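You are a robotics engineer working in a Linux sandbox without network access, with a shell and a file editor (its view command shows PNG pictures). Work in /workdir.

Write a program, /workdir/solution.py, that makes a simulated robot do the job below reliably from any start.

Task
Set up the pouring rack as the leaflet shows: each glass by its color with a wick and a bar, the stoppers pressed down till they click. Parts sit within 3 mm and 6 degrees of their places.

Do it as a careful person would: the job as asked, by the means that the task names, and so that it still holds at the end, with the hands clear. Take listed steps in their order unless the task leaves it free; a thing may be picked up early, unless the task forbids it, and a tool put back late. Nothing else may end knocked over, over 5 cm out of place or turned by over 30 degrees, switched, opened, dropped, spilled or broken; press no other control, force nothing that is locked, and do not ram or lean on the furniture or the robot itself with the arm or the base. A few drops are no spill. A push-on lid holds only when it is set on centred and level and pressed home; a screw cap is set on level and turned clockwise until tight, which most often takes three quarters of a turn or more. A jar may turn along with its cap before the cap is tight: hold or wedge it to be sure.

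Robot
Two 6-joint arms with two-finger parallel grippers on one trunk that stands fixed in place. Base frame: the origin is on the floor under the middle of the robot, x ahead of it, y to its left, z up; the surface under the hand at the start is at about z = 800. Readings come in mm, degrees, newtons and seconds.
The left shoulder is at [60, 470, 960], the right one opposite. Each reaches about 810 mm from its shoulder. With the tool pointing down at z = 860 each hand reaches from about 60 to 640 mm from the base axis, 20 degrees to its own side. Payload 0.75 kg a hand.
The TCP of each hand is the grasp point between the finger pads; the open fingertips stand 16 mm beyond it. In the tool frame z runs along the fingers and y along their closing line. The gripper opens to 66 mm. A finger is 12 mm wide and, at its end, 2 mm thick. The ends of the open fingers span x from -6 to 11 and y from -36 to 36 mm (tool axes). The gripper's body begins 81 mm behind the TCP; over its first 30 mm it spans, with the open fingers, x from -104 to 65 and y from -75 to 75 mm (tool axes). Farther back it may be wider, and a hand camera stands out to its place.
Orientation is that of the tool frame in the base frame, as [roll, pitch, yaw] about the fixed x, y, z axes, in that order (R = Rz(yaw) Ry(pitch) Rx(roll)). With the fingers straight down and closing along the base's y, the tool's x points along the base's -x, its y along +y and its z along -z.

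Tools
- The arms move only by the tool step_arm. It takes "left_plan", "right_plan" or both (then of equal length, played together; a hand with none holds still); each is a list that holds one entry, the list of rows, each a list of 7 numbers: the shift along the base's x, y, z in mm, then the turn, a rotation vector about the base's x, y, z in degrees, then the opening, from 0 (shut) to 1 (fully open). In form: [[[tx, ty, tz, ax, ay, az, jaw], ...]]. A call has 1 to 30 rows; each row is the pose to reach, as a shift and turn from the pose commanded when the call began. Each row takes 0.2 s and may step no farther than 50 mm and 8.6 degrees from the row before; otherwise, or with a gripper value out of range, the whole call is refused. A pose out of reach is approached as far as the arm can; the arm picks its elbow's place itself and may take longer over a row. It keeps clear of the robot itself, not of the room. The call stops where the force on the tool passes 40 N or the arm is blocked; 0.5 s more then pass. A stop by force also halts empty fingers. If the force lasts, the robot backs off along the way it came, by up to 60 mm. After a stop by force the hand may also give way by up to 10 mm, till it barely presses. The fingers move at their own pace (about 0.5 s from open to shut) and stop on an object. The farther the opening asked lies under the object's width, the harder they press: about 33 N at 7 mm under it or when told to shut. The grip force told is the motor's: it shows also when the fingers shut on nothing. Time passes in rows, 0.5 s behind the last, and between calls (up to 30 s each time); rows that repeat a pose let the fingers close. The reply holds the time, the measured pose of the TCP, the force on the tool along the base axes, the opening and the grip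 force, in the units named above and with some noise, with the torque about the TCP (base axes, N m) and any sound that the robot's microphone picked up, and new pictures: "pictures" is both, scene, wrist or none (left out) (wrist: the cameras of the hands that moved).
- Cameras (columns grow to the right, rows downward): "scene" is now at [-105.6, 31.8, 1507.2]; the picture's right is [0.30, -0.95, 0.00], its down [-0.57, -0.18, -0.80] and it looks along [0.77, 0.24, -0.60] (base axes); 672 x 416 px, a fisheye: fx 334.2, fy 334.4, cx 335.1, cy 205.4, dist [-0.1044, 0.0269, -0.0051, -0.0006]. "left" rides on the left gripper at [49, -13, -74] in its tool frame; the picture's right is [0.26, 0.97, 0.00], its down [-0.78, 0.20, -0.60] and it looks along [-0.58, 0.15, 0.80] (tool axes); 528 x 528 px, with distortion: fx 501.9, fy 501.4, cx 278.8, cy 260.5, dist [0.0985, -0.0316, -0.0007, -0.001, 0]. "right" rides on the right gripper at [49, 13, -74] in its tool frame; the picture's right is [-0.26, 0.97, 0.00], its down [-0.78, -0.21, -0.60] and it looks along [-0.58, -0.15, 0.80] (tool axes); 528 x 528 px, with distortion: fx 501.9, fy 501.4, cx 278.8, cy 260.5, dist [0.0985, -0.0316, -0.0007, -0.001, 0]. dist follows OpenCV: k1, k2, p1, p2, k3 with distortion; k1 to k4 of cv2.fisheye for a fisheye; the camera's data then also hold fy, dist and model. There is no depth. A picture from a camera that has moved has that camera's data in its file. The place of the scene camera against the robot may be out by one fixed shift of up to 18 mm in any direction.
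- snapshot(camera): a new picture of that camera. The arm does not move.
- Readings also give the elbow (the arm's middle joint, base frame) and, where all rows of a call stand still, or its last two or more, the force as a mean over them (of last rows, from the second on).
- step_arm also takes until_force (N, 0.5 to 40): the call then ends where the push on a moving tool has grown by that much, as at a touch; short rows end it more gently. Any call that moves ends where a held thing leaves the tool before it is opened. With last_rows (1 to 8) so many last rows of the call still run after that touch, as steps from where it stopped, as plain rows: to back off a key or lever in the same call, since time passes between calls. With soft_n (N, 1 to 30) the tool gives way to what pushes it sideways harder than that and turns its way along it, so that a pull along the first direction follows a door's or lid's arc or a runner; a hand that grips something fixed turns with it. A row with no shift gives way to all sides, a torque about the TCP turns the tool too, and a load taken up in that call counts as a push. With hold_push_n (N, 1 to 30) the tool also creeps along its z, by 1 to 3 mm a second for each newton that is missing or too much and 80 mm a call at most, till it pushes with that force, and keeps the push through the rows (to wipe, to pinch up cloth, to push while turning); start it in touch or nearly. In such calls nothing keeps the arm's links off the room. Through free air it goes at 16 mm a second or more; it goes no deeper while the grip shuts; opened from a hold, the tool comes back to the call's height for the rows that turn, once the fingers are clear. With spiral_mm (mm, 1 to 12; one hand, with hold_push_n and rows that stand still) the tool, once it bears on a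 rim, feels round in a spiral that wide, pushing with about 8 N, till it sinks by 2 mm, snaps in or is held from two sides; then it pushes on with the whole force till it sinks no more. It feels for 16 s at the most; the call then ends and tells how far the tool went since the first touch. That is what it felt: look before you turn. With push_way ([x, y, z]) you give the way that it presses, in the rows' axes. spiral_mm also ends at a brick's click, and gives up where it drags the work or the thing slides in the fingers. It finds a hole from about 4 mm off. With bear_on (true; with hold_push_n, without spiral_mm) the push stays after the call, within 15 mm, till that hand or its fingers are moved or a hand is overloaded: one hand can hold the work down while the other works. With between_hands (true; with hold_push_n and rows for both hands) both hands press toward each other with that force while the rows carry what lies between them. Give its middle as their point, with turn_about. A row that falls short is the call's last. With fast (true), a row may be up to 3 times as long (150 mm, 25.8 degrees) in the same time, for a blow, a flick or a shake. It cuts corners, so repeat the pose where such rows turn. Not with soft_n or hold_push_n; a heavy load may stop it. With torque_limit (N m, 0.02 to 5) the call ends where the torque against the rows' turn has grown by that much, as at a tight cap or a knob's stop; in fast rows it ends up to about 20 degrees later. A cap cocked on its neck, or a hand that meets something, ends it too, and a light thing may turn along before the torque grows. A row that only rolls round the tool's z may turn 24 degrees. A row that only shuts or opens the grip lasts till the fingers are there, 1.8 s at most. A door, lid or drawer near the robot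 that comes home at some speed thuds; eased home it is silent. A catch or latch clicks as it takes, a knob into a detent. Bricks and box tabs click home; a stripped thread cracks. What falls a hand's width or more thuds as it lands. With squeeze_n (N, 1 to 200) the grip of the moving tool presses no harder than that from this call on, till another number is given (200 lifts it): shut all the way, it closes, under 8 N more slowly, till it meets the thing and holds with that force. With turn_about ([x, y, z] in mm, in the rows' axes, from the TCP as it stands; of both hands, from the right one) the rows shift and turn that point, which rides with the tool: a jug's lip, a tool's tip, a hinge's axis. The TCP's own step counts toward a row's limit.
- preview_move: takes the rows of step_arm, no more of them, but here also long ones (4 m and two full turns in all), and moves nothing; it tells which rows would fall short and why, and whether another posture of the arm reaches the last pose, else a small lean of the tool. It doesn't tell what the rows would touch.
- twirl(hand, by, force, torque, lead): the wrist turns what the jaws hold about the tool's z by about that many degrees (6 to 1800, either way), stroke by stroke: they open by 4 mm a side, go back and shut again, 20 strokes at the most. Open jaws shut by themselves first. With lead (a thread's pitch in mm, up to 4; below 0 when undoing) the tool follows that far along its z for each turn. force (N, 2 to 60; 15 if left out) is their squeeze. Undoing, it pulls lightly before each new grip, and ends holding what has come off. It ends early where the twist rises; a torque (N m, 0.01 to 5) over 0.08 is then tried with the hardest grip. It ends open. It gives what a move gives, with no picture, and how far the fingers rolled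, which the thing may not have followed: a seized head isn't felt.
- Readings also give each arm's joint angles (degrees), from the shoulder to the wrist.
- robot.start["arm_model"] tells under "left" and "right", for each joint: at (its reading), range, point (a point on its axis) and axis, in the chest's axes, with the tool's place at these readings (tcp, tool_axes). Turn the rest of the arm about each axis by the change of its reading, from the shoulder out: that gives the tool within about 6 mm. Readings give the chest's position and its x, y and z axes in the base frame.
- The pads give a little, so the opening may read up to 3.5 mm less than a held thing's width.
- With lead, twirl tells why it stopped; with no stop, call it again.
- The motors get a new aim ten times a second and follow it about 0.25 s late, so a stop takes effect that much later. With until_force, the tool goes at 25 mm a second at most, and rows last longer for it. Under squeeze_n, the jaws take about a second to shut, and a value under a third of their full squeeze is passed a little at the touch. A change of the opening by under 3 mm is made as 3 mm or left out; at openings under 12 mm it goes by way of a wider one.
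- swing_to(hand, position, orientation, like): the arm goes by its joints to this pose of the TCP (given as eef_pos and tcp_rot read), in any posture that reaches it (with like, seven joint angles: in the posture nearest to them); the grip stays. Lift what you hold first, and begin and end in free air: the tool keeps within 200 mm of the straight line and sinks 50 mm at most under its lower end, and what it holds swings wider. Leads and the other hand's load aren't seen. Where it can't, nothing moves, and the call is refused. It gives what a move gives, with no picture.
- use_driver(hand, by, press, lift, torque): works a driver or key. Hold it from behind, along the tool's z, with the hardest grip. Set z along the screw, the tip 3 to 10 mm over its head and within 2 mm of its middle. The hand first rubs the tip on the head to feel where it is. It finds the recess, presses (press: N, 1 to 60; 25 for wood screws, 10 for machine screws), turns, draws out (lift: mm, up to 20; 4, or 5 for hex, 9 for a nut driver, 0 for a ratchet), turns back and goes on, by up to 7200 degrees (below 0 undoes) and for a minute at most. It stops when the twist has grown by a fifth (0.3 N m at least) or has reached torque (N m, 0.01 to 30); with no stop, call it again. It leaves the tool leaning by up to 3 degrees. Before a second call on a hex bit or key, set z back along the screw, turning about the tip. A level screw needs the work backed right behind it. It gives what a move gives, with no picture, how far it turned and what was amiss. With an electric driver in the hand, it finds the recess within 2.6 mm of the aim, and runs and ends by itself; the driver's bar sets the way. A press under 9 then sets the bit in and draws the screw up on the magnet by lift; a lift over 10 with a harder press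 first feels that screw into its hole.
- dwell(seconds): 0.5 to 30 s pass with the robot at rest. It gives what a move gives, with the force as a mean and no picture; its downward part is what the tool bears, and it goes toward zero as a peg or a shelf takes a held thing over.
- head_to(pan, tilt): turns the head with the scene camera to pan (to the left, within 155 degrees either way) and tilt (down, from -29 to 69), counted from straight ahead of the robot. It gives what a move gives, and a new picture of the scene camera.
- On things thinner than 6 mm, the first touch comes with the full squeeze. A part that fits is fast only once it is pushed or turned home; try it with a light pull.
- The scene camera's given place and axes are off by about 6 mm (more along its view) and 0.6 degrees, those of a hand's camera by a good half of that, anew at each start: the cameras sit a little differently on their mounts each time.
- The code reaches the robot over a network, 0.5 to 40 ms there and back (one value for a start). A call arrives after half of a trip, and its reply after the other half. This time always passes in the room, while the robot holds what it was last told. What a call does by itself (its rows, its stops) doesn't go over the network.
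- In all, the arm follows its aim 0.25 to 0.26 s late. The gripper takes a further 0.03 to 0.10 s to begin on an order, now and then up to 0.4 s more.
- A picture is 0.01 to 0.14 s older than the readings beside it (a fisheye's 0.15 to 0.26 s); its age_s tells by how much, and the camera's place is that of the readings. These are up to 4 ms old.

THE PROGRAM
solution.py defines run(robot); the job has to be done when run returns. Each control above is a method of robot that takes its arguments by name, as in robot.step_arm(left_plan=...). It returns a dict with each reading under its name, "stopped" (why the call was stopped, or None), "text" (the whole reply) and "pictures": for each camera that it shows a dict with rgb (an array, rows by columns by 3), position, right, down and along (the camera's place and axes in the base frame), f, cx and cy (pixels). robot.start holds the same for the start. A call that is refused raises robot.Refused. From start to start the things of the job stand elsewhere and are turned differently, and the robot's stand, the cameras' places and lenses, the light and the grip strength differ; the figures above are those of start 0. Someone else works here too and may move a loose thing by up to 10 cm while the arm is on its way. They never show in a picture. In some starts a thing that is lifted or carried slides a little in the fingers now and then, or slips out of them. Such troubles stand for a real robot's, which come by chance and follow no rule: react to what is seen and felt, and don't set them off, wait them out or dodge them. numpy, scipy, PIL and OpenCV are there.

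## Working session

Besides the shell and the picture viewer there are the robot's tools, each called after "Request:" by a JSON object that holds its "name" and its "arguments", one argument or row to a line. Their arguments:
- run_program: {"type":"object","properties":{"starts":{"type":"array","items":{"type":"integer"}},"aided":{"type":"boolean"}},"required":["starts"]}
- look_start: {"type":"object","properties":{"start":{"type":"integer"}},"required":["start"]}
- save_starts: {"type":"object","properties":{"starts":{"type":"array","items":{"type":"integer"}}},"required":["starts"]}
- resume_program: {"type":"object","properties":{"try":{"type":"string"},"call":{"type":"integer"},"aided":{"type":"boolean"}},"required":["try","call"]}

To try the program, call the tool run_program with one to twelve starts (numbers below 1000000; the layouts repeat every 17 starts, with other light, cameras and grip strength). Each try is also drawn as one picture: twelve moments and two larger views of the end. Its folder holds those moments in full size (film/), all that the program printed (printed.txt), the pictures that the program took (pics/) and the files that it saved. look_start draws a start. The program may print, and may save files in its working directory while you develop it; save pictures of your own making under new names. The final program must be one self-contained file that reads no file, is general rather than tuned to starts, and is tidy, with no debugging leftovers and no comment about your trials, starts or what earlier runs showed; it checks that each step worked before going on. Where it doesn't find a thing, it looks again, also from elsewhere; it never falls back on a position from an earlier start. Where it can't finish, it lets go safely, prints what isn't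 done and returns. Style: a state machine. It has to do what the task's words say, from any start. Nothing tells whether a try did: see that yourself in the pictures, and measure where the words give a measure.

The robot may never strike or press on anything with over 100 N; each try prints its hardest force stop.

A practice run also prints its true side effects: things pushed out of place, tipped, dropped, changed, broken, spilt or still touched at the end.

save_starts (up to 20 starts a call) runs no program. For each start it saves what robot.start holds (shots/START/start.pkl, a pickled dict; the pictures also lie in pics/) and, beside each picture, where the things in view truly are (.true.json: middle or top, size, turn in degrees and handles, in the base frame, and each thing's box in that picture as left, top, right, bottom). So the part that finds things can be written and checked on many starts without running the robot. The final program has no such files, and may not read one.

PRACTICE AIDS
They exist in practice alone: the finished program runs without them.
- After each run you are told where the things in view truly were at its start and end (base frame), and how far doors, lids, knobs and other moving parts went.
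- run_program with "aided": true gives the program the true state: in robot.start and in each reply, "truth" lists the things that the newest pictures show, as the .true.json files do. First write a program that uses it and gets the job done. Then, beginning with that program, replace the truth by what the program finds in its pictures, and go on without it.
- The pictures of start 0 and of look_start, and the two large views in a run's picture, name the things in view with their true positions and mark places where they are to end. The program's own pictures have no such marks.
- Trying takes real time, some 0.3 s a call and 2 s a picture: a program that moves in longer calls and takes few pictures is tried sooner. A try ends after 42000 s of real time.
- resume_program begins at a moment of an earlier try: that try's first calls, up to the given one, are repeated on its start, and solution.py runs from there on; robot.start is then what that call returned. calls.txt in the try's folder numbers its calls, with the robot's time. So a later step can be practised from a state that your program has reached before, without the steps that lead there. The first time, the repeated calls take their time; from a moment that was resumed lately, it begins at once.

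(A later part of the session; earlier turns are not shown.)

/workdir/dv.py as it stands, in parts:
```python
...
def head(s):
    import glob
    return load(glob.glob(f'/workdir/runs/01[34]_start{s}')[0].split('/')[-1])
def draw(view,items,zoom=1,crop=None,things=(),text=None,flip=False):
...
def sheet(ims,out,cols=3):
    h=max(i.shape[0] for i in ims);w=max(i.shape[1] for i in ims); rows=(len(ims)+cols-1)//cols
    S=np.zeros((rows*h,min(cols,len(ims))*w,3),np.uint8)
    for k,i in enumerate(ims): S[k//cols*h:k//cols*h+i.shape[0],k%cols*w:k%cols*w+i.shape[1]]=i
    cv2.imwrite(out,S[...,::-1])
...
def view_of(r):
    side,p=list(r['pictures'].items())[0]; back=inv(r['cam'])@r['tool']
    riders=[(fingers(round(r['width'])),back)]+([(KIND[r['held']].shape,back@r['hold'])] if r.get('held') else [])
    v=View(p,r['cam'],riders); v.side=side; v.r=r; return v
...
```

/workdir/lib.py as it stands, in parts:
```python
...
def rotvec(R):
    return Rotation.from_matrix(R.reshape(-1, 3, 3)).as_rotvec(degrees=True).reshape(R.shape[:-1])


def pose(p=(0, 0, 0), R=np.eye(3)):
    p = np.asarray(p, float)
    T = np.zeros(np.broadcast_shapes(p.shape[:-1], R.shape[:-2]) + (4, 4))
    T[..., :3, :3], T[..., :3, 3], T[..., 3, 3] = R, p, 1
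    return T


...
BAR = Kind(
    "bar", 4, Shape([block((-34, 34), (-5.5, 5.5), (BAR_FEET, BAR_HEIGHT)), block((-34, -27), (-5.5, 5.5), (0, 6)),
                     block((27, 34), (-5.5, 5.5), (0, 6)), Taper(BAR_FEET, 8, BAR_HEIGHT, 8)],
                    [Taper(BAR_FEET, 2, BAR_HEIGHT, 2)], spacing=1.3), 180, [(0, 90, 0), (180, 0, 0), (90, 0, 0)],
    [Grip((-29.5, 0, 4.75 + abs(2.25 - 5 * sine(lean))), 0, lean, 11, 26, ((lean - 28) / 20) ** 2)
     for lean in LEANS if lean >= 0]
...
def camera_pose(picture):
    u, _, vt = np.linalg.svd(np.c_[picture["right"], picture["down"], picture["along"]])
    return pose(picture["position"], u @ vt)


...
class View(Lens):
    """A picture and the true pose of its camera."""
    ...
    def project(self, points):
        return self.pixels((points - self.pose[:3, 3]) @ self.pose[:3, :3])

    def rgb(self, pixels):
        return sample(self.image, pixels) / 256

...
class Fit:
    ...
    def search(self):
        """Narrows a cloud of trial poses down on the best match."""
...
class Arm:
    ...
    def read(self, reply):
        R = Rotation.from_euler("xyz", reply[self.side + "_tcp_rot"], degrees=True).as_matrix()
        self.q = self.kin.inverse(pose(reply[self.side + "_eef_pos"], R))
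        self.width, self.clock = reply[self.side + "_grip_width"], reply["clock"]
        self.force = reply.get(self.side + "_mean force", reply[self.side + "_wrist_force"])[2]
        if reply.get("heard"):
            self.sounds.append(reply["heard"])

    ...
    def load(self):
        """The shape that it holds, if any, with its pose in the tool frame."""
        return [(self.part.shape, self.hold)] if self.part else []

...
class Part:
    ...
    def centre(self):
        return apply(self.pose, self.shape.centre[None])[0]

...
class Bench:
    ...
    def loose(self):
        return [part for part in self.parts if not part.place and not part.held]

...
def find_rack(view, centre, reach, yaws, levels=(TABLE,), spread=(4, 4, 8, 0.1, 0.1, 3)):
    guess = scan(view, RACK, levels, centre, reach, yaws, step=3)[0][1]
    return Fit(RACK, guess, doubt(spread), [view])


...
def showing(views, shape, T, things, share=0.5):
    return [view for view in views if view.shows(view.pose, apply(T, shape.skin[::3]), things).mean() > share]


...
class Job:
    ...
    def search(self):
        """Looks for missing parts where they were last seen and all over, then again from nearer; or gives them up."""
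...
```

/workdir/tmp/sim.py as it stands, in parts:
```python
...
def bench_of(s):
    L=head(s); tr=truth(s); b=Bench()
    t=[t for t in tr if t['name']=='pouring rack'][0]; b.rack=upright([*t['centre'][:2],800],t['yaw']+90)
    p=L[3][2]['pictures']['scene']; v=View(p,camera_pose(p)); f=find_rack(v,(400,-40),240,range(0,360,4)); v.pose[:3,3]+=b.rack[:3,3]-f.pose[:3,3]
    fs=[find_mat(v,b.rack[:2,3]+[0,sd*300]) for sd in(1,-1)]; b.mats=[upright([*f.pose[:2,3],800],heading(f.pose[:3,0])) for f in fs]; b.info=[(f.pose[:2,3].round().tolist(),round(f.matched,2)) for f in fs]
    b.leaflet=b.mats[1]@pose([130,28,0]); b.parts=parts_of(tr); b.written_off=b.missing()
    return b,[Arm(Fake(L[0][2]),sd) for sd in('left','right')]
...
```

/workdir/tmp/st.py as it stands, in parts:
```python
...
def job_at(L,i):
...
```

```bash
cd /workdir/tmp && export OMP_NUM_THREADS=1; python3 - <<'E'
import glob,re,numpy as np
np.set_printoptions(precision=1,suppress=True,linewidth=200)
rows=[]
for f in glob.glob('../runs/02[123]*/trace.txt'):
    T=open(f).read().split('\n'); k=False
    for i,l in enumerate(T):
        if l.startswith('locate'): k=' wick ' in l and 'seat' in l; lean=int(re.search(r'lean (-?\d+)',l)[1])
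        if k and 'close_in' in l: c=np.array(re.search(r'\[(.*?)\]',l)[1].split(),float)
        if k and 'lower off' in l:
            v=[x for x in T[i:i+9] if 'fit wick' in x]; vv=np.array(re.search(r'\[(.*?)\]',v[0])[1].split(),float) if v else np.zeros(6)
            rows.append([int(f.split('start')[1][:2].strip('/')),lean,np.hypot(*c[:2]),*np.array(re.search(r'\[(.*?)\]',l)[1].split(),float),float(l.split()[-1]),np.hypot(*vv[:2]),vv[2],np.hypot(*vv[3:5])])
r=np.array(rows); print(len(r)); print(r[np.argsort(r[:,5])][:10]); print(r[np.argsort(-r[:,6])][:6]); print(np.median(r,0)); print({l:(r[:,1]==l).sum() for l in set(r[:,1])})
E
python3 - <<'E'
from sim import *
for s in range(17):
    L=head(s); b,arms=bench_of(s); p=L[3][2]['pictures']['scene']; v=View(p,camera_pose(p)); f=find_rack(v,(400,-40),240,range(0,360,4)); v.pose[:3,3]+=b.rack[:3,3]-f.pose[:3,3]
    g=np.moveaxis(np.mgrid[150:400,-150:151:10,800:801],0,-1)[:,:,0]; c=v.rgb(v.project(g)); prof=np.median(np.log(c[...,0]+20),1); e=150+np.argmax(prof[4:]-prof[:-4])+2
    print(s,e,[int(m[0,3]-e) for m in b.mats],int(b.rack[0,3]-e),end=' | ')
E
```

```text
105
[[ 29.  -30.    0.2  -3.4  -1.5  -4.3   4.7   8.3   0.2  10.3]
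 [ 33.   24.    0.6  -0.7   1.5  -3.    0.7   0.4   1.1   0.1]
 [ 26.  -15.    0.4  -0.5   1.3  -2.9   2.9   0.6  -0.8   0.4]
 [ 24.    0.    0.2  -0.8  -1.8  -2.8   7.6   0.8  -1.4   0.2]
 [ 24.   24.    0.9  -1.6   1.9  -2.6   3.7   0.9  -0.5   0.2]
 [ 32.   12.    0.7  -0.1  -1.2  -2.6   3.3   0.2  -1.2   0.1]
 [ 22.  -15.    0.8  -1.4  -2.4  -2.5   2.9   0.2   0.7   0.8]
 [ 31.   24.    1.3  -0.3   2.3  -2.5   3.3   0.7  -0.    0.1]
 [ 28.    0.    0.9   0.1   0.3  -2.5   0.5   0.4   0.1   0.1]
 [ 27.   24.    1.2  -0.    0.5  -2.4   1.    0.9  -0.2   0.4]]
[[ 24.    0.    0.2  -0.8  -1.8  -2.8   7.6   0.8  -1.4   0.2]
 [ 28.    0.    1.   -1.4   1.5  -2.1   7.6   0.9   0.6   0.1]
 [ 34.   12.    0.6  -2.4   1.6  -2.3   6.7   0.8   0.5   0.1]
 [ 20.    0.    1.2  -0.7   1.1  -1.    6.1   1.2  -0.2   0.3]
 [ 32.    0.    0.   -0.6   0.4  -0.6   5.5   1.    0.1   0.1]
 [ 29.  -30.    0.2  -3.4  -1.5  -4.3   4.7   8.3   0.2  10.3]]
[29.  12.   0.8 -0.3  0.3 -0.9  0.8  0.5 -0.2  0.2]
{np.float64(0.0): np.int64(25), np.float64(-30.0): np.int64(2), np.float64(35.0): np.int64(1), np.float64(12.0): np.int64(33), np.float64(-15.0): np.int64(13), np.float64(24.0): np.int64(31)}
0 258 [159, 175] 154 | 1 209 [156, 166] 141 | 2 208 [166, 160] 159 | 3 207 [165, 173] 167 | 4 256 [155, 174] 174 | 5 254 [173, 179] 176 | 6 257 [151, 167] 163 | 7 258 [166, 166] 177 | 8 207 [159, 156] 186 | 9 257 [156, 171] 172 | 10 256 [159, 174] 178 | 11 255 [165, 183] 146 | 12 257 [160, 171] 186 | 13 209 [155, 170] 148 | 14 256 [149, 178] 149 | 15 255 [157, 175] 175 | 16 211 [163, 150] 169 | 
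```

```bash
cd /workdir/tmp && export OMP_NUM_THREADS=1; python3 - <<'E'
from st import *
L=load('023_start28'); ims=[]
for a,b in ((614,627),(1084,1095),(1372,1443),(1449,1518)):
    J=job_at(L,b); p=[p for p in J.bench.loose() if p.kind is BAR and p.centre[0]<280][0]
    V=[view_of(r) for n,kw,r,t in L[a:b+1] if 'cam' in r]; V=showing(V,BAR.shape,p.pose,[])
    print(len(V),p.centre,rotvec(p.pose[:3,:3]),J.bench.mats[0][0,3],J.bench.mats[1][0,3])
    for v in V[:2]: ims.append(draw(v,[(BAR.shape,p.pose)],1.5,(v.project(p.centre[None])[0],110)))
sheet(ims,'a.png',4)
E
```

```text
2 [ 261.37 -230.95  799.48] [18.65 13.51 88.21] 412.6535392165447 424.6790722168133
4 [ 261.55 -272.98  806.93] [13.48 12.93 89.35] 412.6535392165447 424.6790722168133
9 [262.97 206.5  803.94] [10.88 14.81 89.71] 412.6535392165447 424.6790722168133
9 [264.27 209.88 806.24] [13.94 13.03 89.28] 412.6535392165447 424.6790722168133
```

View /workdir/tmp/a.png

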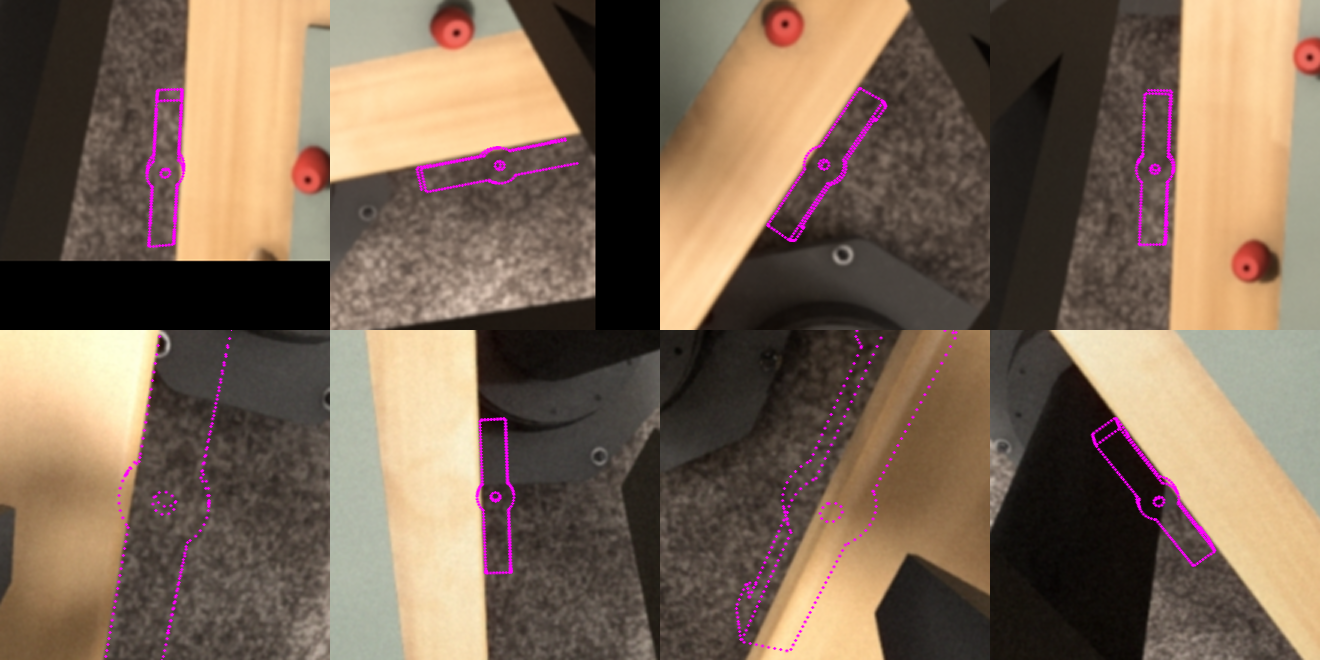

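```bash
cd /workdir; wc -l src/*; cat src/00_head* src/25_parts* src/50_bench* src/55_find*
```

```text
   18 src/00_head.py
   84 src/10_geometry.py
  123 src/20_shapes.py
  131 src/25_parts.py
  198 src/30_vision.py
  318 src/40_arm.py
  134 src/50_bench.py
  153 src/55_find.py
  203 src/60_plan.py
  430 src/70_job.py
 1792 total
"""Sets up the votive pouring rack as its leaflet shows.

A state machine (class Job, at the end) calibrates both arms on pictures of the rack, finds the
parts, and then takes the leaflet's steps in their order: glasses, wicks, bars, stoppers, marker.
Every part is located by fitting its outline to hand-camera pictures: where it lies, in the
fingers, and again where it was put. Lengths are in mm, angles in degrees, poses are 4 x 4.
"""
import itertools
from collections import Counter
from functools import lru_cache

import cv2
import numpy as np
from numpy.linalg import inv, norm
from scipy.optimize import linear_sum_assignment
from scipy.spatial import ConvexHull
from scipy.spatial.transform import Rotation



# ------------------------------------------------------------------------- the set and the hand

TABLE, MAT_THICKNESS, RACK_TOP, RACK_FLOOR = 800.0, 8.0, 28.0, 16.0
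GLASS_FLOOR, RIM, WICK_LENGTH, BAR_FEET, BAR_HEIGHT = 7.0, 65.0, 99.0, 5.5, 12.0
SEATS = {"teal": (48, -48), "pink": (48, 48), "purple": (-48, -48), "yellow": (-48, 48)}
DOTS = {"teal": (17, -79), "pink": (17, 79), "purple": (-79, -79), "yellow": (-79, 79)}

RACK = Shape([block((-95, 95), (-95, 95), (0, RACK_TOP))],
             [Taper(RACK_FLOOR, 24.8, RACK_TOP, 24.8, at) for at in SEATS.values()]
             + [Taper(RACK_FLOOR, 5.4, RACK_TOP, 5.4)],
             [ring(np.r_[at, RACK_TOP], 8, 2.5) for at in DOTS.values()], spacing=4)
MAT = Shape([block((-102.5, 102.5), (-160, 160), (0, MAT_THICKNESS))], spacing=7)
HOLDER = Shape([block((-15, 15), (-15, 15), (0, 12))], [Taper(1, 6, 12, 6)])
HOLDER_ON_MAT = pose([56, -125, MAT_THICKNESS])
LEAFLET = Shape([Hull([(x + back, y, z) for x, z in ((0, 5), (148.5, 262)) for y in (-210, 210) for back in (0, 1)])],
                spacing=12)

# Room that the hands keep out of: the table, the robot's base plate, all that stands beside and behind
# the leaflet, a berth round the marker, which tips at a touch, and, while parts are unaccounted for, the
# layer that they may stand in.
TABLETOP = Shape([block((0, 1200), (-1200, 1200), (-40, 0)), block((-300, 195), (-1200, 1200), (-40, 42))], spacing=600)
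BACKGROUND = Shape([block((25, 300), (210, 1000), (0, 95)),
                    Hull([(x, y, z) for x, z in ((0, 0), (180, 310), (400, 310), (400, 0)) for y in (-230, 1000)])],
                   spacing=25)
BERTH = Shape([Taper(0, 10, 77, 10), block((-23, 23), (-12, 12), (70, 104))], spacing=6)
UNSEEN = Shape([block((0, 1200), (-1200, 1200), (0, 125))], spacing=600)

FULL_OPENING = 66.0
FINGERTIPS = np.array([2.5, 0, 16.5])
HAND = Shape([block((-22, 22), (-75, 75), (-112, -78)), block((-32, 32), (-42, 42), (-235, -100)),
              block((40, 68), (-26, 26), (-95, -70)),
              Hull([(x, y, z) for x, z in ((-25, -95), (-72, -92), (-104, -105), (-108, -150), (-25, -165))
                    for y in (-24, 24)])], spacing=20)


@lru_cache(maxsize=None)
def fingers(opening):
    """The fingers in the tool frame, at an opening in whole mm."""
    blade = [(x, y, 16.5) for x in (-2.5, 7.6) for y in (0, 2)] + \
            [(x, y, -47) for x in (-15, 24.5) for y in (0, 23)] + [(x, 0, -66) for x in (-18, 13)]
    root = [(x, y, z) for x, z in ((-15, -45), (19, -37), (26, -41), (29, -47), (26, -56), (21, -81), (-21, -81))
            for y in (7, 30)]
    shape = Shape([Hull(np.add(corners, [0, opening / 2, 0]) * [1, side, 1])
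                   for corners in (blade, root) for side in (-1, 1)], spacing=20)
    shape.skin = np.vstack([shape.skin, *(solid.corners for solid in shape.solids)])
    return shape


class Grip:
    """A way to hold a part: the fingers lean from its axis and pass `depth` beyond a point of it.

    `fault` is what speaks against it when the part is to be set into the rack.
    """

    def __init__(self, point, depth, lean, width, opening, fault=np.inf, azimuth=0, roll=0):
        self.pose = pose(point, pointing(azimuth, lean) @ about(Z, roll)) @ pose(depth * Z - FINGERTIPS)
        self.width, self.opening, self.fault = width, opening, fault

    def fits(self, reading):
        """Whether the fingers, whose pads give a little, are as far apart as the part is wide."""
        return max(self.width - 5, 0.6) < reading < self.width + 2.5


class Kind:
    """A kind of part.

    It has turns that leave it alike, ways to rest (upright first), grips, and points that show its
    colour, which `tint` tells from others. It comes into the rack from `start` above its place,
    where it may be off by `leeway`, and engages at `entry`. `mouth` is its hole for a wick.
    """

    def __init__(self, name, count, shape, alike, falls, grips, start, entry, leeway,
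                 mouth=None, swatch=(), tint=None):
        self.name, self.count, self.shape, self.grips = name, count, shape, grips
        self.start, self.entry, self.leeway, self.mouth = start, entry, leeway, mouth
        self.round, self.turns = alike < 180, upright(np.zeros(3), np.arange(0, 360, alike))
        self.swatch, self.tint, self.rests = np.reshape(swatch, (-1, 3)), tint, [np.eye(4)]
        for T in (pose(R=rot(fall)) for fall in falls):
            self.rests.append(shifted(T, -np.r_[T[:2, :3] @ shape.centre, apply(T, shape.skin)[:, 2].min()]))


def sine(angle):
    return np.sin(np.radians(angle))


LEANS = (-48, -30, -15, 0, 12, 24, 35, 42, 52)
FLIPS = (-135, -90, 90, 135)

GLASS = Kind(
    "glass", 4, Shape([Taper(1.7, 24, RIM, 25)], [Taper(GLASS_FLOOR, 21, RIM, 21.9)], spacing=2.5), 15, [(0, 89, 0)],
    [Grip((0, 0, 48), 8.5, lean, 49.5, FULL_OPENING, (lean / 30) ** 2 + 3 * (lean < -40))
     for lean in LEANS + FLIPS],
    start=14, entry=14, leeway=1.3, swatch=ring(50 * Z, 23, 12)[:, :3])
WICK = Kind(
    "wick", 4, Shape([Taper(0, 10, 0.6, 10), Taper(0.6, 1.9, 5.7, 1.9), Taper(5.7, 1.3, 94, 1.3),
                      Taper(94, 1.3, WICK_LENGTH, 0.5)], spacing=1.5), 15, [(0, 95.4, 0)],
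    [Grip((0, 0, 88), 8.5, lean, 2.6, 30, (lean / 12) ** 2) for lean in LEANS]
    + [Grip((0, 0, 25), 3, lean, 2.6, 26) for lean in (-90, -52, 45, 90)],
    start=45, entry=4, leeway=1.5)
BAR = Kind(
    "bar", 4, Shape([block((-34, 34), (-5.5, 5.5), (BAR_FEET, BAR_HEIGHT)), block((-34, -27), (-5.5, 5.5), (0, 6)),
                     block((27, 34), (-5.5, 5.5), (0, 6)), Taper(BAR_FEET, 8, BAR_HEIGHT, 8)],
                    [Taper(BAR_FEET, 2, BAR_HEIGHT, 2)], spacing=1.3), 180, [(0, 90, 0), (180, 0, 0), (90, 0, 0)],
    [Grip((-29.5, 0, 4.75 + abs(2.25 - 5 * sine(lean))), 0, lean, 11, 26, ((lean - 28) / 20) ** 2)
     for lean in LEANS if lean >= 0]
    + [Grip((-19, 0, 3 + 5 * abs(sine(lean))), 0, lean, 11, 19, azimuth=azimuth)
       for lean in (-30, 0, 35) for azimuth in (0, 180)]
    + [Grip((-28, 0, 6), 0, lean, 11, 22) for lean in (125, 140)]
    + [Grip((-29.5, 0, 6), 0, 90, 12, 22, azimuth=side * 45, roll=roll) for side in (-1, 1) for roll in (-90, 90)],
    start=41, entry=6.5, leeway=2, mouth=BAR_FEET * Z)
STOPPER = Kind(
    "stopper", 4, Shape([Taper(0, 8, 10.5, 8), Taper(10.5, 8, 15, 5)], [Taper(0, 1.5, 15, 1.5), Taper(0, 3.6, 3, 1.5)],
                        [ring(15 * Z, 1.5, 0.2)], spacing=0.8),
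    15, [(0, 90, 0), (180, 0, 0)],
    [Grip((3 * sine(lean), 0, 2.6 + 5 * abs(sine(lean))), 0, lean, 16, 30, ((lean - 24) / 25) ** 2) for lean in LEANS]
    + [Grip((3 * sine(lean), 0, height), 0, lean, 16, 24) for lean in FLIPS for height in (4, 7.6, 10)]
    + [Grip((0, 0, 7.5), 3, 90, 15, 24, roll=roll) for roll in (-90, 90)],
    start=34.5, entry=3, leeway=1.6, mouth=0 * Z,
    swatch=np.vstack([ring(z * Z, r, 2)[:, :3] for z, r in ((1.5, 6.8), (9, 6.8), (14, 4.4))]),
    tint=lambda red, green, blue: red > 1.6 * green)
MARKER = Kind(
    "marker", 1, Shape([Taper(0, 5, 77, 5), block((-16.8, 16.8), (-5.9, 5.9), (75.7, 98.8))], spacing=1.8),
    180, [(89.3, 0, 0)],
    [Grip((0, 0, 86), 12, lean, 11.8, 34, (lean / 12) ** 2) for lean in (-30, -8, 0, 8, 20, 35, 52)]
    + [Grip((0, 0, 86), 12, lean, 33.6, 56, 0.3 + (lean / 18) ** 2, 90) for lean in (-30, -8, 0, 12, 24, 35)]
    + [Grip((0, 0, 84), depth, lean, 33.6, 48, 8 - depth, 90) for lean in (-52, 42, 52, 90) for depth in (1, -2)],
    start=14, entry=14, leeway=1.1,
    swatch=[(x, 0, 90) for x in (-9, 0, 9)], tint=lambda red, green, blue: (red < 1.5 * blue) & (blue < 133))
KINDS = (GLASS, BAR, STOPPER, MARKER, WICK)


# ------------------------------------------------------------------------------------- the bench

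class Part:
    """A part where it was last seen, and the place in the rack that it fills, if any."""

    def __init__(self, kind, T):
        self.kind, self.shape, self.pose = kind, kind.shape, T
        self.colour = self.seat = self.place = None
        self.held = False

    @property
    def centre(self):
        return apply(self.pose, self.shape.centre[None])[0]

    def __str__(self):
        return f"{self.seat + ' ' if self.seat else ''}{self.kind.name}"


class Place:
    """Where a part belongs, in the rack's frame, and the place that it rests on."""

    def __init__(self, kind, seat, height, below=None):
        self.kind, self.seat, self.below = kind, seat, below
        self.local = upright([*SEATS.get(seat, (0, 0)), RACK_FLOOR + height], 90)
        self.part = None

    def fill(self, part):
        self.part, part.place = part, self

    def vacate(self):
        if self.part:
            self.part.place, self.part = None, None

    def under(self, kind):
        """The place of that kind in its seat, at or below it."""
        return self if self.kind is kind else self.below.under(kind)

    def __str__(self):
        return f"{self.kind.name} of the {self.seat} seat" if self.seat else self.kind.name


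def leaflet_steps():
    """The places that each of the leaflet's steps fills."""
    steps, below = [], {}
    for kind, height in ((GLASS, 0), (WICK, GLASS_FLOOR), (BAR, RIM - BAR_FEET),
                         (STOPPER, RIM - BAR_FEET + BAR_HEIGHT)):
        below = {seat: Place(kind, seat, height, below.get(seat)) for seat in SEATS}
        steps.append(list(below.values()))
    return steps + [[Place(MARKER, None, 0)]]


class Bench:
    """What is known to stand on the table."""

    def __init__(self):
        self.rack = self.leaflet = None
        self.mats, self.parts, self.lost, self.empty_grips, self.dots = [], [], [], [], {}
        self.written_off = Counter()

    def missing(self):
        """How many parts of each kind are still to be found."""
        return Counter({kind: kind.count for kind in KINDS}) - Counter(part.kind for part in self.parts) - self.written_off

    def loose(self):
        return [part for part in self.parts if not part.place and not part.held]

    def lose(self, part):
        self.parts.remove(part)
        self.lost.append(part)

    def phantom(self, kind, T):
        """Whether the fingers have twice shut on nothing where such a part seemed to be."""
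        return sum(other is kind and norm((where - T)[:3, 3]) < 15 for other, where in self.empty_grips) > 1

    def in_front(self, points):
        """Which points lie over the table, and not beside or behind the leaflet."""
        beyond = BACKGROUND.distance(apply(inv(self.leaflet), points)) < -5
        return ~beyond & (points[:, 0] > min(mat[0, 3] for mat in self.mats) - 150)

    def on_rack(self, part):
        return self.level(apply(part.pose, part.shape.skin)).max() == TABLE + RACK_TOP

    def solids(self, *but):
        """The shapes, with poses, that may hide something."""
        things = [(part.shape, part.pose) for part in self.parts if part not in but and not part.held]
        if self.rack is not None and RACK not in but:
            things.append((RACK, self.rack))
        return things + [(HOLDER, mat @ HOLDER_ON_MAT) for mat in self.mats[1:]]

    def obstacles(self, *but):
        things = [(UNSEEN if self.missing() else TABLETOP, pose(TABLE * Z)), *self.solids(*but)]
        things += [(BERTH, part.pose) for part in self.loose()
                   if part.kind is MARKER and part not in but and tilt(part.pose) < 10]
        return things + [(MAT, mat) for mat in self.mats] + [(BACKGROUND, self.leaflet)] * (self.leaflet is not None)

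    def level(self, points):
        """The height of the table, mat or rack under some points."""
        points = points * [1, 1, 0] + (TABLE + 4) * Z
        slabs = [(RACK, self.rack, RACK_TOP), *((MAT, mat, MAT_THICKNESS) for mat in self.mats)]
        return TABLE + np.max([top * (shape.distance(apply(inv(T), points)) < 0) for shape, T, top in slabs], 0)

    def rested(self, part):
        """The pose to grip a part at: not sunk in what it rests on, and if it lies and is round, with y level."""
        skin, lying = apply(part.pose, part.shape.skin), part.kind.round and 10 < tilt(part.pose) < 170
        sunk = np.clip((self.level(skin) - skin[:, 2]).max() - 0.6, 0, 4) * (not self.on_rack(part))
        return shifted(part.pose, sunk * Z) @ upright(np.zeros(3), heading(part.pose[2, :2]) * lying)

    def free_spots(self, part):
        """Flat spots on and between the mats, and the room round each."""
        corners = np.vstack([apply(mat, MAT.solids[0].corners) for mat in self.mats])
        spots = np.mgrid[200:650:10, -700:700:10, TABLE + 4:TABLE + 5].reshape(3, -1).T
        spots = spots[Hull(corners + (corners - corners.mean(0)) * [0, 0, 9]).distance(spots) < -22]
        spots[:, 2] = self.level(spots)
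        radius = norm(part.shape.skin[:, :2], axis=1).max()
        rim = about(Z, np.arange(0, 360, 30))[..., 0] * (radius + 8)
        spots = spots[(self.level((spots[:, None] + rim).reshape(-1, 3)).reshape(-1, 12) == spots[:, 2:]).all(1)]
        room = np.min([shape.distance(apply(inv(T), spots + 10 * Z)) for shape, T in self.solids(part)], 0) - radius
        free = (room > 14) & (spots[:, 2] < TABLE + RACK_TOP)
        return spots[free], room[free]


def crowding(tools, bodies, things):
    """How close some shapes on the tool come to the things at each tool pose; infinite where it is too close.

    Each body is a shape, its pose in the tool frame and the least gap that it needs.
    """
    costs, poses = np.zeros(tools.shape[:-2]).ravel(), tools.reshape(-1, 4, 4)
    for (shape, T, least), (other, where) in itertools.product(bodies, things):
        left = np.flatnonzero(np.isfinite(costs))
        room = (shape.gap(inv(where) @ poses[left] @ T, other, least + 15) - least) / 3.5
        costs[left] += np.where(room < 0, np.inf, 2 * np.exp(-abs(room)) - 2 * np.exp(-15 / 3.5))
    return costs.reshape(tools.shape[:-2])


# ------------------------------------------------------------------------------- finding things

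def find_rack(view, centre, reach, yaws, levels=(TABLE,), spread=(4, 4, 8, 0.1, 0.1, 3)):
    guess = scan(view, RACK, levels, centre, reach, yaws, step=3)[0][1]
    return Fit(RACK, guess, doubt(spread), [view])


def find_mat(view, centre):
    """The mat near a point: roughly by its green, then by its edges."""
    ground = np.moveaxis(np.mgrid[-280:281:5, -340:341:5, 0:1], 0, -1)[:, :, 0] + [*centre, TABLE]
    red, green, _ = np.moveaxis(view.shade(view.project(ground)), -1, 0)
    share = cv2.blur(np.clip(green - red, -0.1, 0.1), (64, 41))[20:-20, 32:-32]
    centre = ground[20:-20, 32:-32][np.unravel_index(share.argmax(), share.shape)]
    return Fit(MAT, scan(view, MAT, [TABLE], centre, 21, range(-20, 21, 2), step=3)[0][1],
               doubt([4, 4, 0.1, 0.1, 0.1, 2]), [view])


def unsure(kind, T, shift, lean, turn, pivot=None):
    """The covariance of a resting part that may be off by a shift, and lean or be turned about a point of it."""
    frame = pose(kind.shape.centre if pivot is None else pivot, T[:3, :3].T)
    return doubt([shift, shift, min(shift, 3), lean, lean, 0 if kind.round and tilt(T) < 10 else turn], frame)


def showing(views, shape, T, things, share=0.5):
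    return [view for view in views if view.shows(view.pose, apply(T, shape.skin[::3]), things).mean() > share]


def colour(views, points, things):
    colours = np.vstack([view.colours(points, things) for view in views])
    return np.median(colours, 0) if len(colours) else np.full(3, np.nan)


def hints(bench, views, kind, rests):
    """Poses, best first, at which the views may show a part of this kind on the table, a mat or the rack."""
    found, height = [], TABLE + MAT_THICKNESS
    for view, rest in itertools.product(views, rests):
        eye, axis = view.pose[:3, 3], view.pose[:3, 2]
        yaws = np.arange(0, 360 if 45 < tilt(rest) < 135 else 1 if kind.round else 180, 7.5)
        centre = eye + axis * (height + 25 - eye[2]) / min(axis[2], -0.5)
        for score, T in scan(view, kind.shape, [height], centre, 180, yaws, rest, count=8):
            sight = apply(T, kind.shape.centre[None])[0] - eye
            for level in set(bench.level(ring(T[:3, 3], 8, 5)[:, :3])):
                at = shifted(T, sight * (level - height) / sight[2])
                tinted = not kind.tint or kind.tint(*colour([view], apply(at, kind.swatch), ()))
                if tinted and bench.in_front(apply(at, kind.shape.centre[None]))[0]:
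                    found.append((score, at))
    return [T for _, T in sorted(found, key=lambda hint: -hint[0])]


def merit(bench, kind, fit, things):
    """How well a fit shows such a part.

    A wick has to differ from what is on either side of it. A stopper has to be red all over, and
    not sunk in what it rests on. The marker's edges are faint, but its stick is redder than its plate.
    """
    if not fit.matched or kind in (GLASS, BAR):
        return fit.matched
    stick = apply(fit.pose, np.outer(np.arange(12, 90, 3), Z))
    if kind is WICK:
        ridge = np.concatenate([view.ridge(stick, 4, things) for view in fit.views])
        return fit.matched - max(0.6 - ridge.sum() / (len(ridge) + 3), 0)
    swatch = apply(fit.pose, kind.swatch)
    if kind is MARKER:
        wood, plate = (colour(fit.views, points, things) + 5 for points in (stick[:12], swatch))
        return fit.matched + 0.12 - 0.25 * (wood[0] / wood[2] < 1.1 * plate[0] / plate[2])
    colours = np.vstack([view.colours(swatch, things) for view in fit.views])
    sunk = bench.level(fit.pose[None, :3, 3])[0] - apply(fit.pose, kind.shape.skin)[:, 2].min()
    red = kind.tint(*colours.T).sum() / (len(colours) + 1)
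    return fit.matched + red - 0.85 - 0.03 * np.clip(sunk - 1.5, 0, 3) - 0.08 * (tilt(fit.pose) > 135)


def best_fit(bench, kind, T, views, things):
    """The best match near a pose and its merit, allowing for parts that lean and a stopper that has fallen over."""
    for _ in range(1 + (kind is STOPPER)):
        guesses = [(T, unsure(kind, T, 3, 5, 5))]
        if kind is GLASS:
            guesses.append((T, unsure(kind, T, 3, 12, 5, RIM * Z)))
        if kind is WICK and bench.on_rack(Part(kind, T)):
            guesses.append((T, unsure(kind, T, 3, 12, 5, 0 * Z)))
        if kind is STOPPER:
            centre = apply(T, kind.shape.centre[None])[0]
            for rest, yaw in itertools.product(kind.rests, range(0, 360, 45)):
                if yaw == 0 or rest is kind.rests[1]:
                    guess = upright(centre - 7.7 * Z, yaw) @ rest
                    guesses.append((guess, unsure(kind, guess, 3, 3, 15)))
        fits = [Fit(kind.shape, guess, prior, views, things) for guess, prior in guesses]
        T = max(fits, key=lambda fit: merit(bench, kind, fit, things)).pose
    fit = Fit(kind.shape, T, unsure(kind, T, 1.5, 3, 5), views, things)
    return fit.pose, merit(bench, kind, fit, things) * (len(showing(views, kind.shape, fit.pose, things)) > 1)


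def discover(bench, views, kind, rests):
    """Adds to the bench such missing parts of a kind as the views show: clear ones at once, then the best of the rest."""
    tried, doubtful = [], []

    def vacant(T, overlap):
        return all(kind.shape.gap(inv(where) @ T[None], shape, 5)[0] > -overlap
                   and norm(apply(where, shape.centre[None]) - apply(T, kind.shape.centre[None])) > 13
                   for shape, where in bench.solids())

    def accept(T):
        if bench.missing()[kind] and vacant(T, 3.5) and not bench.phantom(kind, T):
            part = Part(kind, T)
            part.colour = colour(views, apply(T, kind.swatch), bench.solids()) if kind is GLASS else None
            bench.parts.append(part)

    for T in [part.pose for part in bench.lost if part.kind is kind] + hints(bench, views, kind, rests):
        if not bench.missing()[kind] or len(tried) > 40:
            break
        if any(norm((T - other)[:3, 3]) < 7 and T[:3, 2] @ other[:3, 2] > 0.9 for other in tried):
            continue
        if vacant(T, 6) and len(seen := showing(views, kind.shape, T, bench.solids())) > 1:
            tried.append(T)
            T, sure = best_fit(bench, kind, T, seen, bench.solids())
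            if sure > 0.76:
                accept(T)
            elif sure > 0.62:
                doubtful.append((sure, T))
    for _, T in sorted(doubtful, key=lambda pair: -pair[0]):
        accept(T)


def take_stock(bench, views, fallen=False):
    """Brings the bench's loose parts up to date with some views; tells whether any had moved.

    Stoppers may always have fallen over, other parts once they are lost or if `fallen` says so.
    """
    moved = False
    for part in bench.loose():
        things, before = bench.solids(part), part.pose
        if seen := showing(views, part.shape, before, things, 0.7):
            fit = Fit(part.shape, before, unsure(part.kind, before, 3, 3, 4), seen, things)
            if fit.worst < 0.3 or fit.matched < 0.5 and len(seen) > 1 and part.kind is not MARKER:
                bench.lose(part)
                moved = True
            elif len(seen) > 1:
                part.pose = fit.pose
                moved |= norm(apply(fit.pose - before, part.shape.centre[None])) > 6
    for kind in bench.missing():
        discover(bench, views, kind, kind.rests[:1])
    for kind in bench.missing():
        if fallen or kind is STOPPER or any(part.kind is kind for part in bench.lost):
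            discover(bench, views, kind, kind.rests[1:])
    glasses = [part for part in bench.parts if part.kind is GLASS and not part.seat]
    seats = [seat for seat in SEATS if all(part.seat != seat for part in bench.parts)]
    if glasses:
        hues, dots = (np.diff(np.log(np.array(colours) + 10)) for colours in
                      ([glass.colour for glass in glasses], [bench.dots[seat] for seat in seats]))
        for i, j in zip(*linear_sum_assignment(norm(hues[:, None] - dots, axis=-1) ** 2)):
            glasses[i].seat = seats[j]
    return moved
```

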